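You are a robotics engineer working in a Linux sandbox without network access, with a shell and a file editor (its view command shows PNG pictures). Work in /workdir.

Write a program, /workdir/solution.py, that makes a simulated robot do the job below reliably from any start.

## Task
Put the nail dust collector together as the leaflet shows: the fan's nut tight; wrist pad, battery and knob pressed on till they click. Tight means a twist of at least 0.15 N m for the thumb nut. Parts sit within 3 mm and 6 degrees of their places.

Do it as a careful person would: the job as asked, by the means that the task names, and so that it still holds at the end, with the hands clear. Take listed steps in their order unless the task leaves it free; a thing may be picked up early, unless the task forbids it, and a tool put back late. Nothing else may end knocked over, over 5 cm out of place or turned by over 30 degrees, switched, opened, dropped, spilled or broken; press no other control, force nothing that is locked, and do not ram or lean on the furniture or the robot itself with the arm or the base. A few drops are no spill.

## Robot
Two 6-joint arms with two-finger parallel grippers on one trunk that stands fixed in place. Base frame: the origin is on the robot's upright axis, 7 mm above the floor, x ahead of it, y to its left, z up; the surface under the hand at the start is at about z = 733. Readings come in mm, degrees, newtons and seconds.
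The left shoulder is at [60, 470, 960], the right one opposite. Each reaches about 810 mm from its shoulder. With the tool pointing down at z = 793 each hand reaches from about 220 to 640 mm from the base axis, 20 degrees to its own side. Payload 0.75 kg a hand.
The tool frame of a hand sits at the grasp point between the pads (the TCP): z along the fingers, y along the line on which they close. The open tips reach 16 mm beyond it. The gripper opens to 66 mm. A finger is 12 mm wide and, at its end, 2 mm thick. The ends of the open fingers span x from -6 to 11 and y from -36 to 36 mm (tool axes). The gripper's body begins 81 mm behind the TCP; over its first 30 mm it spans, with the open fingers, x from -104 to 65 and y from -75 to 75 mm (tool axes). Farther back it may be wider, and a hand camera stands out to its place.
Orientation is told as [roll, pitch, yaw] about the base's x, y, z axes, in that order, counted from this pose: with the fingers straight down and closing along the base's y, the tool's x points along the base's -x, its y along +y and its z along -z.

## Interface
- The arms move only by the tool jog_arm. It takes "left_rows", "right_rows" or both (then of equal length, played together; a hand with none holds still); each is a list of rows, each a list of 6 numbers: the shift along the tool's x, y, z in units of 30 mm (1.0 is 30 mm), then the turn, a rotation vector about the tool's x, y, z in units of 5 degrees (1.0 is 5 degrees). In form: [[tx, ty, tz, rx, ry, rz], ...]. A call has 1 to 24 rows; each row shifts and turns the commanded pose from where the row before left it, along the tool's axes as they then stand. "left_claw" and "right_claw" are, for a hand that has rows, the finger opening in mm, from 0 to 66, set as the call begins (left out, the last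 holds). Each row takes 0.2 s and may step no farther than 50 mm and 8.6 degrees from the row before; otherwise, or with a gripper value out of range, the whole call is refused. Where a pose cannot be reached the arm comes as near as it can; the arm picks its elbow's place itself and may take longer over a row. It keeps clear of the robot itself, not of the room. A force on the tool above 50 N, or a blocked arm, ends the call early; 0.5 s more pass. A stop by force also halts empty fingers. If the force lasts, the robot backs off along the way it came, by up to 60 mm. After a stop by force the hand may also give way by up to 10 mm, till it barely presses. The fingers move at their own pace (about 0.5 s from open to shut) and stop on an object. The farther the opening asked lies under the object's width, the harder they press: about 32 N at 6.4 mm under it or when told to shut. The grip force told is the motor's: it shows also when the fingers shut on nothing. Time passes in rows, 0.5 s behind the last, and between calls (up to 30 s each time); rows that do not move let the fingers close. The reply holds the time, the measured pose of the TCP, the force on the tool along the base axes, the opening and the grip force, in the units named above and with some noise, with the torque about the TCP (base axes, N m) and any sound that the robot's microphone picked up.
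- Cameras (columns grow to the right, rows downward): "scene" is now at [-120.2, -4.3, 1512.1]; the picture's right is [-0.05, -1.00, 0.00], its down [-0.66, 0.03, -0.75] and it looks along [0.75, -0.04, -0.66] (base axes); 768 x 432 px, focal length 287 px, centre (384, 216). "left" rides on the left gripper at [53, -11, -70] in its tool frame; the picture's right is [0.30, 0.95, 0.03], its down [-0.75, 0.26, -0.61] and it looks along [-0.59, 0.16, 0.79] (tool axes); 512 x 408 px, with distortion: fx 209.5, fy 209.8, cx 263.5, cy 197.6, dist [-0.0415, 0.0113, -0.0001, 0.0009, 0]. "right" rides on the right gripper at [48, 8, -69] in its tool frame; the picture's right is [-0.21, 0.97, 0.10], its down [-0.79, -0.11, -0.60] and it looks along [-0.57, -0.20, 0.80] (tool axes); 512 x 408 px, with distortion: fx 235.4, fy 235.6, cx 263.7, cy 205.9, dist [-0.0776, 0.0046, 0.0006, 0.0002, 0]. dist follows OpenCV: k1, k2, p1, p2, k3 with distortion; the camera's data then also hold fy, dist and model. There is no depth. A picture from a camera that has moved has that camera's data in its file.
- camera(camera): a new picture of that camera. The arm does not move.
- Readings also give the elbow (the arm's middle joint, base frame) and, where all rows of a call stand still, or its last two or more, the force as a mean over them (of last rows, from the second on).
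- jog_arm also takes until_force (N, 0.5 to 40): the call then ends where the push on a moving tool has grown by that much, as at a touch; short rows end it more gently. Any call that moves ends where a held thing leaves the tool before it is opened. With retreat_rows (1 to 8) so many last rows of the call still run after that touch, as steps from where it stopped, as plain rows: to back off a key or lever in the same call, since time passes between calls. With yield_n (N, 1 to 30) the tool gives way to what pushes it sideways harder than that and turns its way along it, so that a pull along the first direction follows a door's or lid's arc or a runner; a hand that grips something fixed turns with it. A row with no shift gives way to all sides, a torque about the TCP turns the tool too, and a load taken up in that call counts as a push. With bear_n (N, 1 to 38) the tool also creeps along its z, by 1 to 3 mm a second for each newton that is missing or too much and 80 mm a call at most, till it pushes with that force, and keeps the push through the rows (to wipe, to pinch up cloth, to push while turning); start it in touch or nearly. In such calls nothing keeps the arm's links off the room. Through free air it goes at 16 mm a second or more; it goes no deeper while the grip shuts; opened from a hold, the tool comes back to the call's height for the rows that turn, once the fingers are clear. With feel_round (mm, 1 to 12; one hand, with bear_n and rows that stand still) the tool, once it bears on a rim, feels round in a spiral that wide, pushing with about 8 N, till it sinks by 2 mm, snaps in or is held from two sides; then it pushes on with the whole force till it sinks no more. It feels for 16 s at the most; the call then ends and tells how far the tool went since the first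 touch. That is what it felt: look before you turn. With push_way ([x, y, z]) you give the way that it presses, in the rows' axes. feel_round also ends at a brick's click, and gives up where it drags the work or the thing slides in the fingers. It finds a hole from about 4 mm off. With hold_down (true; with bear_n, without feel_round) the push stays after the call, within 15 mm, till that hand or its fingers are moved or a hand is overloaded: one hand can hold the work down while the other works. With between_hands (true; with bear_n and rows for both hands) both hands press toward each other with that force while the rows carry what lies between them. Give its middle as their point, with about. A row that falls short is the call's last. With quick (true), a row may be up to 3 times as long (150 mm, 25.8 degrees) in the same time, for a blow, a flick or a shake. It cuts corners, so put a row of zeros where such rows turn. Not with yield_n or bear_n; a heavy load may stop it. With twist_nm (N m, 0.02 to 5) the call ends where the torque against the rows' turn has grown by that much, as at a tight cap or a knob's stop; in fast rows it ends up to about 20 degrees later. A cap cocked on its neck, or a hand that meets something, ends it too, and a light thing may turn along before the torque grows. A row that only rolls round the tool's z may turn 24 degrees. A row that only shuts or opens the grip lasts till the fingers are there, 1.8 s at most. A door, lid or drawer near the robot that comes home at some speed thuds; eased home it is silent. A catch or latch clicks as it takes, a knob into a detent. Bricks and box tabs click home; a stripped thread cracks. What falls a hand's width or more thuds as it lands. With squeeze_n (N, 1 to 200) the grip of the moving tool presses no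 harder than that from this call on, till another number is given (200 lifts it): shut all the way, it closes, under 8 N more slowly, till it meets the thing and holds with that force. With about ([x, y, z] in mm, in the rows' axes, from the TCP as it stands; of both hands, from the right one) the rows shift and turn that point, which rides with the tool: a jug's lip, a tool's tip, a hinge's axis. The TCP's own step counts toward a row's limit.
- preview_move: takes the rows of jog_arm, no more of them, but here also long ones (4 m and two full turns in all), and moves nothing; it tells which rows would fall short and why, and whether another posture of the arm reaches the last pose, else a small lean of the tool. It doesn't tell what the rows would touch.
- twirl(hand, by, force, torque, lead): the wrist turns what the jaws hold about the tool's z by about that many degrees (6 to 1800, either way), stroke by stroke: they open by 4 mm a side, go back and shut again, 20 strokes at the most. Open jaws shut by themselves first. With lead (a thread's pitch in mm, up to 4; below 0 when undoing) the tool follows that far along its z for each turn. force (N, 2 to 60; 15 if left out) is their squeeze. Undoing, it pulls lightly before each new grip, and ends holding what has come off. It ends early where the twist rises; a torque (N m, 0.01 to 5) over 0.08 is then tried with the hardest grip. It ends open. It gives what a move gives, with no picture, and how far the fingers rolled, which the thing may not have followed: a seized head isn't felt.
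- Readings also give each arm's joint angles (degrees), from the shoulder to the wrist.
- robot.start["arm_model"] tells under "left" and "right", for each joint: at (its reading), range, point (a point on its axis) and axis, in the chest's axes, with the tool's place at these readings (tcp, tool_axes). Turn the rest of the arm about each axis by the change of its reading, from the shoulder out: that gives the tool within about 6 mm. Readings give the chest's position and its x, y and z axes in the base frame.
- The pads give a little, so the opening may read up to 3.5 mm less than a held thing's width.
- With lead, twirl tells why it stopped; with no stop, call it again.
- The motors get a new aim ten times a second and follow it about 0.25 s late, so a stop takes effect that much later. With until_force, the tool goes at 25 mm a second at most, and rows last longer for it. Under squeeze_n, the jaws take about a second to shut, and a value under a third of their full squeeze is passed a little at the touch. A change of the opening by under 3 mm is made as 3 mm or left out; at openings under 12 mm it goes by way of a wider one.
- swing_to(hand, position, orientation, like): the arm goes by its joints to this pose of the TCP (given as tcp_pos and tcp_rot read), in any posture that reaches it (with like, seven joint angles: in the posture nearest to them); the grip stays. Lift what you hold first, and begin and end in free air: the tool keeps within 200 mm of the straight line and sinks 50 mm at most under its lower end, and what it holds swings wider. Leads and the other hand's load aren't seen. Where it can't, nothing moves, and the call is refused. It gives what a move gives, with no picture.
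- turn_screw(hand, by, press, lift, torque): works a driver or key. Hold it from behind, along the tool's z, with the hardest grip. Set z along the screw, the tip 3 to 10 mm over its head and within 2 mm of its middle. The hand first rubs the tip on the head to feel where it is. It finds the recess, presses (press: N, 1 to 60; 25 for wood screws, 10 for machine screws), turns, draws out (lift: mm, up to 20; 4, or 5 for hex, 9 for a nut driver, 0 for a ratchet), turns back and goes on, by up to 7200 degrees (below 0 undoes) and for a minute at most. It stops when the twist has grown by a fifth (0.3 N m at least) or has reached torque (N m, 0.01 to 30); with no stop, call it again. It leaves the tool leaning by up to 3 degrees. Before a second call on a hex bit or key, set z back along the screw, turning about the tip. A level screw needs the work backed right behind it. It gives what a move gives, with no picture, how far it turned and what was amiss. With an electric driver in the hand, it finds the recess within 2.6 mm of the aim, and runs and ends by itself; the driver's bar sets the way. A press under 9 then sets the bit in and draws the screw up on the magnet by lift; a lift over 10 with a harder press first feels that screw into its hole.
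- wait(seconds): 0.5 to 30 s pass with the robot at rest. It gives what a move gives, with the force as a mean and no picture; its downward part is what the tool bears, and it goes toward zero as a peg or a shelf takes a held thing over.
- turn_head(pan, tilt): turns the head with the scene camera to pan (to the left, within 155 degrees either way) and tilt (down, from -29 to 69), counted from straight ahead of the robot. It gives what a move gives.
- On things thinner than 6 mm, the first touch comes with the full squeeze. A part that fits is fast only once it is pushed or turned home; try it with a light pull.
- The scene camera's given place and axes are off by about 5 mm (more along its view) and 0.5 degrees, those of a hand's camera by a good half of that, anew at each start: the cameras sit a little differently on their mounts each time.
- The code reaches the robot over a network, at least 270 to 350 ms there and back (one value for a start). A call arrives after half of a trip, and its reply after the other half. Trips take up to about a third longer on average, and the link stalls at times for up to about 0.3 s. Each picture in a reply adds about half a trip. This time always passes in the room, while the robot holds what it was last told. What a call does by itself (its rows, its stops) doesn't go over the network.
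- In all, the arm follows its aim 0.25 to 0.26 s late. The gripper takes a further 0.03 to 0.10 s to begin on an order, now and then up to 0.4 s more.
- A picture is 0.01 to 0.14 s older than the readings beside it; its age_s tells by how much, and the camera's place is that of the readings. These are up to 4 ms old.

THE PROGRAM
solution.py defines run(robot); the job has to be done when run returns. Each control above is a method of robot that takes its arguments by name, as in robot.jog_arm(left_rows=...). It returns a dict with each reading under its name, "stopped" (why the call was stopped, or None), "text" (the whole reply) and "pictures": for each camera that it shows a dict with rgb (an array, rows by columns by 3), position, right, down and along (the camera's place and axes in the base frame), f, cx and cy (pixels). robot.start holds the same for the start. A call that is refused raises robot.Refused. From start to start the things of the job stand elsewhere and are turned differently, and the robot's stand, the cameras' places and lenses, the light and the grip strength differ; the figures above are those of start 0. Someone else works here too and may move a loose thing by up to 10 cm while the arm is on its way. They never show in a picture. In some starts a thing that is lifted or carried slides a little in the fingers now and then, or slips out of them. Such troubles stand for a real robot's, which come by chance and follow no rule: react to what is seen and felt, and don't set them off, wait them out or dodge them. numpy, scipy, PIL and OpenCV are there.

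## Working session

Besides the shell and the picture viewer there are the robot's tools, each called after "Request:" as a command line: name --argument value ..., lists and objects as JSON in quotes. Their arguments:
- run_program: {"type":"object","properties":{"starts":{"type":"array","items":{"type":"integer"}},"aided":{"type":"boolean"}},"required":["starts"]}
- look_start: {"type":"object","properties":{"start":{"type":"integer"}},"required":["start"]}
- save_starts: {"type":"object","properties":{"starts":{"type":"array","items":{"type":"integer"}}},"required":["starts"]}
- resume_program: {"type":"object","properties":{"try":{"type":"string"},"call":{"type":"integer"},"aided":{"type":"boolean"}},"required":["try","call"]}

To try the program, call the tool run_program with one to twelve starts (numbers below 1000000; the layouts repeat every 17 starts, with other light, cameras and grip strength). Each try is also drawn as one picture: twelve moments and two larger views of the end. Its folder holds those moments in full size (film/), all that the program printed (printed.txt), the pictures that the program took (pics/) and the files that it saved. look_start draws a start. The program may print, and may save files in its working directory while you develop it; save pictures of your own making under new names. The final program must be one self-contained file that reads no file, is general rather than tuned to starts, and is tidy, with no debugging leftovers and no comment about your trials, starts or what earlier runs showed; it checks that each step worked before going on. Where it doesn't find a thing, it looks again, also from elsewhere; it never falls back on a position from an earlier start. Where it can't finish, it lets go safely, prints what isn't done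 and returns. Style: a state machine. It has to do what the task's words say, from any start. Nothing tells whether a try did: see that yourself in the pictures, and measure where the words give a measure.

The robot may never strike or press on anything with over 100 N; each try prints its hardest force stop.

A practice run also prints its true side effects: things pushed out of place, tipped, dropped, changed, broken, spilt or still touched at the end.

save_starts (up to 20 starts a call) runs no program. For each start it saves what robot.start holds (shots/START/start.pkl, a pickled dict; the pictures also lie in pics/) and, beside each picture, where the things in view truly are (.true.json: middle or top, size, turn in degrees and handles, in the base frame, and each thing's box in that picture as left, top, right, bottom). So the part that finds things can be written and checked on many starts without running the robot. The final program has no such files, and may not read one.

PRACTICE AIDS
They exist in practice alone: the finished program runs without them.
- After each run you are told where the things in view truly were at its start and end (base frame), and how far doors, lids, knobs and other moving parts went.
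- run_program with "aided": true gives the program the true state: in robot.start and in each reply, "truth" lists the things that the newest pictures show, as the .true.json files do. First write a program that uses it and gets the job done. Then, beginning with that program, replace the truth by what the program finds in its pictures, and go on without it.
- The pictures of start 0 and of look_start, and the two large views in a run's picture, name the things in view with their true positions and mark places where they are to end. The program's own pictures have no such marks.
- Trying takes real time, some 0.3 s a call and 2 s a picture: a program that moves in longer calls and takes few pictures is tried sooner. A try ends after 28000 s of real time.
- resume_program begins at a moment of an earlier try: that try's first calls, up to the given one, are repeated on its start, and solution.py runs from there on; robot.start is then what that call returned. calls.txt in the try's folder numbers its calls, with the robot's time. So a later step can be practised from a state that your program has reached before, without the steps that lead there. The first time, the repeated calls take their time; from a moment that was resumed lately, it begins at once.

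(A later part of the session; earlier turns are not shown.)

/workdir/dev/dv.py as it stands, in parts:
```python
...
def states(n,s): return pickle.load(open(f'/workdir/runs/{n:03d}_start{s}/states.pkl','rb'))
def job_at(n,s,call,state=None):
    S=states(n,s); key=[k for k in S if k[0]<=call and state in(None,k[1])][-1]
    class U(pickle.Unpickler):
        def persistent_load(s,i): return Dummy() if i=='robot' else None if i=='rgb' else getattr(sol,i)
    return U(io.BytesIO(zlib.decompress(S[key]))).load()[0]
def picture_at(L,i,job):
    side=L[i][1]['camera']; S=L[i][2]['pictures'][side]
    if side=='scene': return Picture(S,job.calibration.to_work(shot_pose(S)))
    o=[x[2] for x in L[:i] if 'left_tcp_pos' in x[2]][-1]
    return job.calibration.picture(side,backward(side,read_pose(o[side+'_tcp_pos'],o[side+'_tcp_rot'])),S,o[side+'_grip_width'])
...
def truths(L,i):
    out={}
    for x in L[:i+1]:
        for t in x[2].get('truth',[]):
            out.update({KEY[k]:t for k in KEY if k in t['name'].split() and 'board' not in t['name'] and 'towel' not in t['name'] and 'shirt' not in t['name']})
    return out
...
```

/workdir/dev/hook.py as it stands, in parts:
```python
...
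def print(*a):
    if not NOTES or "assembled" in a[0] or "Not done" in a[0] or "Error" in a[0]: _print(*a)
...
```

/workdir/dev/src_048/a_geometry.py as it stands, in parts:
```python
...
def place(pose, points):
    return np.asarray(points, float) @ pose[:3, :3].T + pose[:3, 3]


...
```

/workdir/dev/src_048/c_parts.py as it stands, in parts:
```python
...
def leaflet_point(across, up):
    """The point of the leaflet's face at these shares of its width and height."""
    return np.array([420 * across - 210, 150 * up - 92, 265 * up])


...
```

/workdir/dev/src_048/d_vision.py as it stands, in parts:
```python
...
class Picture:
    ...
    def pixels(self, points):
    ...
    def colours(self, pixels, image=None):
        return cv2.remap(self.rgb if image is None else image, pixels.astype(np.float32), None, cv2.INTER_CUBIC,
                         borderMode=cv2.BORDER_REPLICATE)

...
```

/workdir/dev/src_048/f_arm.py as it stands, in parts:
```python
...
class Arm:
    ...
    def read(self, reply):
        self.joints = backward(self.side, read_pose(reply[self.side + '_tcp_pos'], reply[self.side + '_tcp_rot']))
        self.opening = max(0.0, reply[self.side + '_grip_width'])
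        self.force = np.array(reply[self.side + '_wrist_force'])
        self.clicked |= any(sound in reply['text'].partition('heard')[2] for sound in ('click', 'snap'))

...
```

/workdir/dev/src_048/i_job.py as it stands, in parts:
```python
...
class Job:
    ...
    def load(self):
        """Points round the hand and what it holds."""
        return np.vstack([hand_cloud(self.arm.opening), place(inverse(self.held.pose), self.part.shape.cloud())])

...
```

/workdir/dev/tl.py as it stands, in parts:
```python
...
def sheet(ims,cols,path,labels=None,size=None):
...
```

```bash
cd /workdir/dev && for d in /workdir/runs/04[478]_*; do echo -n "${d##*/}: "; grep -E "^[0-9]+ roll " $d/notes.txt | awk '{t=($0~/0.26/)?"T":"w"; s=($0~/stopped/)?sprintf("!%d",$6+160):""; printf "%s%s ",t,s}'; echo; done; cat > q12.py <<'E'
from dv import *
ims=[];names=[]
for d in sorted(glob.glob('/workdir/runs/04[3478]_*')):
    n,s=int(d.split('/')[-1][:3]),d.split('start')[1]; L=load(n,s); J=job_at(n,s,60,'find') if any(k[1]=='find' and k[0]<=60 for k in states(n,s)) else None
    if J is None: continue
    i=[i for i,x in enumerate(L[:60]) if x[0]=='camera' and x[1]['camera']=='scene'][-1]
    pic=picture_at(L,i,J); pic.pose=J.bench.overview.pose
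    P=np.array([[leaflet_point(a,u) for a in np.linspace(0,1,240)] for u in np.linspace(1,0,170)])
    ims.append(np.clip(pic.colours(pic.pixels(place(J.bench.poses['leaflet'],P))),0,255).astype(np.uint8)); names.append(s)
sheet(ims,8,'a.png',names,(200,142))
E
python q12.py
```

```text
044_start107: w w w w w w!296 T!6 
044_start108: w w w w w w w!253 T!22 
044_start109: w w w w w w w w!93 T!8 
044_start110: w w w w w w w!169 T w!3 T!11 
044_start111: w w w w w!319 w w w!148 T!12 
044_start112: w w!233 w!296 w!290 T w w w w!30 T!13 
044_start113: w w w!320 w w w w w!292 T!28 
044_start114: w w w w w w!290 T!27 
044_start115: w w w w w w!321 w w!167 T!8 
044_start116: w w w w w w w!78 T!13 
044_start117: w w w w w w w w!107 T!14 
044_start118: w w w w w!222 w w w w!153 T!8 
047_start119: w w w w w w w w!172 T!15 
047_start120: w w w w w w w!163 T!13 
047_start121: w w w w w w w w!93 T!13 
047_start122: w w!110 w w w w w w!32 T!6 
047_start123: w w w w w w w!270 T!2 
047_start124: w w w w w w!298 T!15 
047_start125: w!169 w w w w w w!175 T w w!5 T!13 
047_start126: w w w w w w w w!56 T!22 
047_start127: w w w w w w w!194 T!21 
047_start128: w w w w w w w w!129 T!6 
047_start129: w w w w w w w!230 T!14 
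047_start130: w w w w w w w w!242 T!22 
048_start123: w w w w w w w!258 T!13 
048_start131: w w w w w w!260 T!15 
048_start132: w!307 w w w w w w w!197 T!28 
048_start133: w w w w w w w!88 T!11 
048_start134: w w!151 w w w w w w!319 T!7 
048_start135: w w w w!264 w w w!224 w w!267 T!6 
048_start136: w w w!309 w w w w w!189 T!11 
048_start137: w w w w w w w!182 T!23 
048_start138: w w w w w w w w!72 T!13 
048_start139: w w w w w w w!123 T!9 
048_start140: w!170 w!254 w w w w w w!122 T!16 
048_start141: w w w w w w w!30 T!41 
```

View /workdir/pics/a.png

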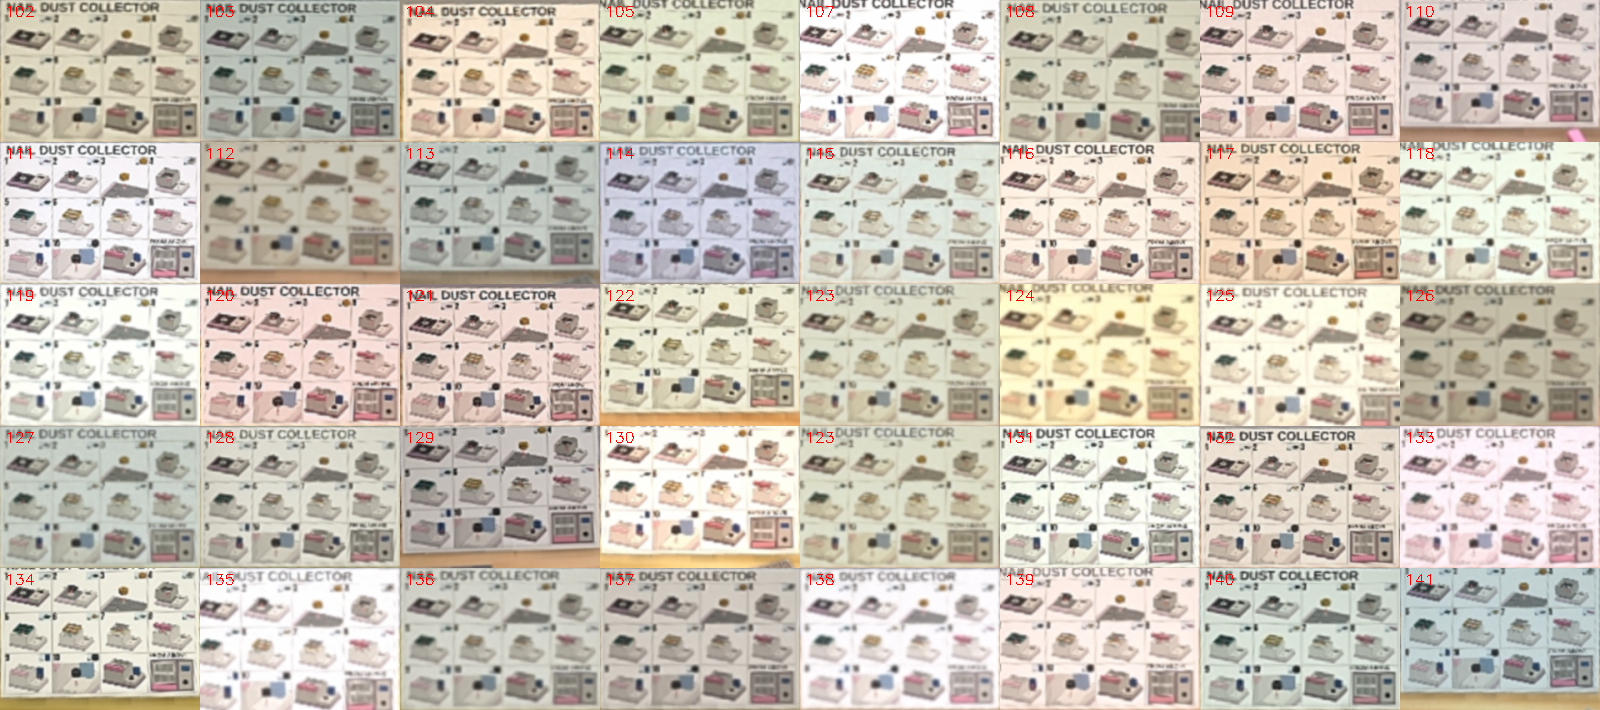

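```bash
cd /workdir/dev && cat > q13.py <<'E'
from dv import *
import re
for d in sorted(glob.glob('/workdir/runs/04[478]_*')):
    n,s=int(d.split('/')[-1][:3]),d.split('start')[1]; N=open(d+'/notes.txt').read()
    z=[float(x.split()[-1]) for x in re.findall(r'nut at [\d.]+ \[(.*?)\]',N)]
    last=re.findall(r"(\d+) roll .*0.26.*?\[(.*?)\]",N)[-1]; i=int(last[0]); L=load(n,s)
    side='left' if 'left_rows' in L[i][1] else 'right'
    T=truths(L,i+12); sc=T['base']['size'][0]/208
    print(n,s,z[-4:],'true nut foot - rotor top',T['nut']['foot_top_z'][0]-T['rotor']['foot_top_z'][1],'centre %.1f'%((T['nut']['centre'][2]-T['rotor']['centre'][2])/sc),'Mz',[L[j][2][side+'_moment'][2] for j in (i-1,i)])
E
python q13.py
```

```text
44 107 [3.5, 2.1, 1.3, 0.4] true nut foot - rotor top 0.0 centre 16.5 Mz [0.02, -0.02]
44 108 [3.3, 2.4, 1.5, 0.3] true nut foot - rotor top 1.0 centre 16.6 Mz [0.0, -0.19]
44 109 [2.8, 2.2, 0.8, 0.5] true nut foot - rotor top 0.0 centre 15.5 Mz [-0.09, -0.12]
44 110 [1.1, 0.5, 0.4, 0.3] true nut foot - rotor top 0.0 centre 16.3 Mz [-0.11, -0.03]
44 111 [3.7, 2.7, 1.3, 1.1] true nut foot - rotor top 0.0 centre 16.8 Mz [0.06, -0.13]
44 112 [3.0, 1.7, 1.0, 0.9] true nut foot - rotor top 0.0 centre 16.2 Mz [-0.01, -0.18]
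44 113 [3.8, 2.6, 1.6, 0.3] true nut foot - rotor top 0.0 centre 16.3 Mz [-0.01, -0.07]
44 114 [2.3, 1.6, 0.8, -0.1] true nut foot - rotor top 0.0 centre 16.0 Mz [-0.04, -0.04]
44 115 [3.3, 2.3, 1.3, 0.4] true nut foot - rotor top 1.0 centre 15.6 Mz [0.06, -0.07]
44 116 [2.2, 1.8, 0.1, -0.1] true nut foot - rotor top 0.0 centre 16.2 Mz [0.02, 0.04]
44 117 [2.9, 1.5, 0.6, 0.4] true nut foot - rotor top 1.0 centre 16.4 Mz [-0.05, -0.21]
44 118 [3.1, 1.8, 0.8, 0.5] true nut foot - rotor top 1.0 centre 16.4 Mz [-0.05, -0.14]
47 119 [2.7, 2.0, 0.9, 0.5] true nut foot - rotor top 0.0 centre 16.1 Mz [0.02, -0.04]
47 120 [3.1, 2.2, 0.8, 0.3] true nut foot - rotor top 0.0 centre 16.1 Mz [0.01, -0.25]
47 121 [2.4, 1.4, -0.0, -0.1] true nut foot - rotor top 1.0 centre 15.8 Mz [-0.07, -0.24]
47 122 [3.6, 2.3, 1.3, 1.1] true nut foot - rotor top 0.0 centre 16.5 Mz [0.03, -0.02]
47 123 [3.2, 2.3, 1.4, 0.3] true nut foot - rotor top 0.0 centre 16.2 Mz [-0.03, -0.08]
47 124 [3.4, 2.4, 1.5, 0.5] true nut foot - rotor top 0.0 centre 16.5 Mz [0.02, 0.01]
47 125 [1.6, 1.6, 0.2, 0.3] true nut foot - rotor top 1.0 centre 16.6 Mz [-0.01, -0.13]
47 126 [2.7, 1.2, 0.4, 0.2] true nut foot - rotor top 0.0 centre 15.5 Mz [-0.09, -0.01]
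47 127 [3.4, 2.5, 1.4, 0.6] true nut foot - rotor top 0.0 centre 16.3 Mz [-0.02, 0.0]
47 128 [3.1, 1.9, 1.1, 0.4] true nut foot - rotor top 0.0 centre 16.8 Mz [0.02, -0.02]
47 129 [3.6, 2.5, 1.3, 0.6] true nut foot - rotor top 0.0 centre 16.2 Mz [0.03, -0.11]
47 130 [3.6, 2.4, 1.5, 0.6] true nut foot - rotor top 0.0 centre 16.3 Mz [-0.02, -0.13]
48 123 [3.4, 2.2, 0.8, 0.4] true nut foot - rotor top 0.0 centre 16.2 Mz [0.0, -0.16]
48 131 [3.0, 2.0, 0.6, -0.1] true nut foot - rotor top 0.0 centre 16.0 Mz [0.03, -0.12]
48 132 [3.7, 2.9, 1.8, 1.1] true nut foot - rotor top 1.0 centre 15.6 Mz [0.0, -0.11]
48 133 [2.4, 1.7, 0.3, 0.2] true nut foot - rotor top 0.0 centre 16.2 Mz [0.0, -0.04]
48 134 [3.5, 2.5, 1.6, 0.4] true nut foot - rotor top 1.0 centre 16.4 Mz [-0.14, -0.02]
48 135 [3.2, 2.7, 1.8, 1.0] true nut foot - rotor top 1.0 centre 16.4 Mz [0.05, -0.05]
48 136 [3.4, 2.5, 1.2, 0.7] true nut foot - rotor top 0.0 centre 16.1 Mz [0.06, -0.1]
48 137 [3.0, 2.1, 0.7, 0.1] true nut foot - rotor top 0.0 centre 16.1 Mz [-0.03, -0.15]
48 138 [2.2, 1.2, 0.2, 0.1] true nut foot - rotor top 1.0 centre 15.8 Mz [0.02, -0.27]
48 139 [3.1, 2.2, 1.5, 0.8] true nut foot - rotor top 0.0 centre 16.5 Mz [0.03, -0.16]
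48 140 [3.6, 2.4, 1.6, 1.1] true nut foot - rotor top 0.0 centre 16.2 Mz [-0.01, -0.08]
48 141 [2.8, 1.5, 0.9, 0.7] true nut foot - rotor top 0.0 centre 16.5 Mz [0.04, -0.06]
```

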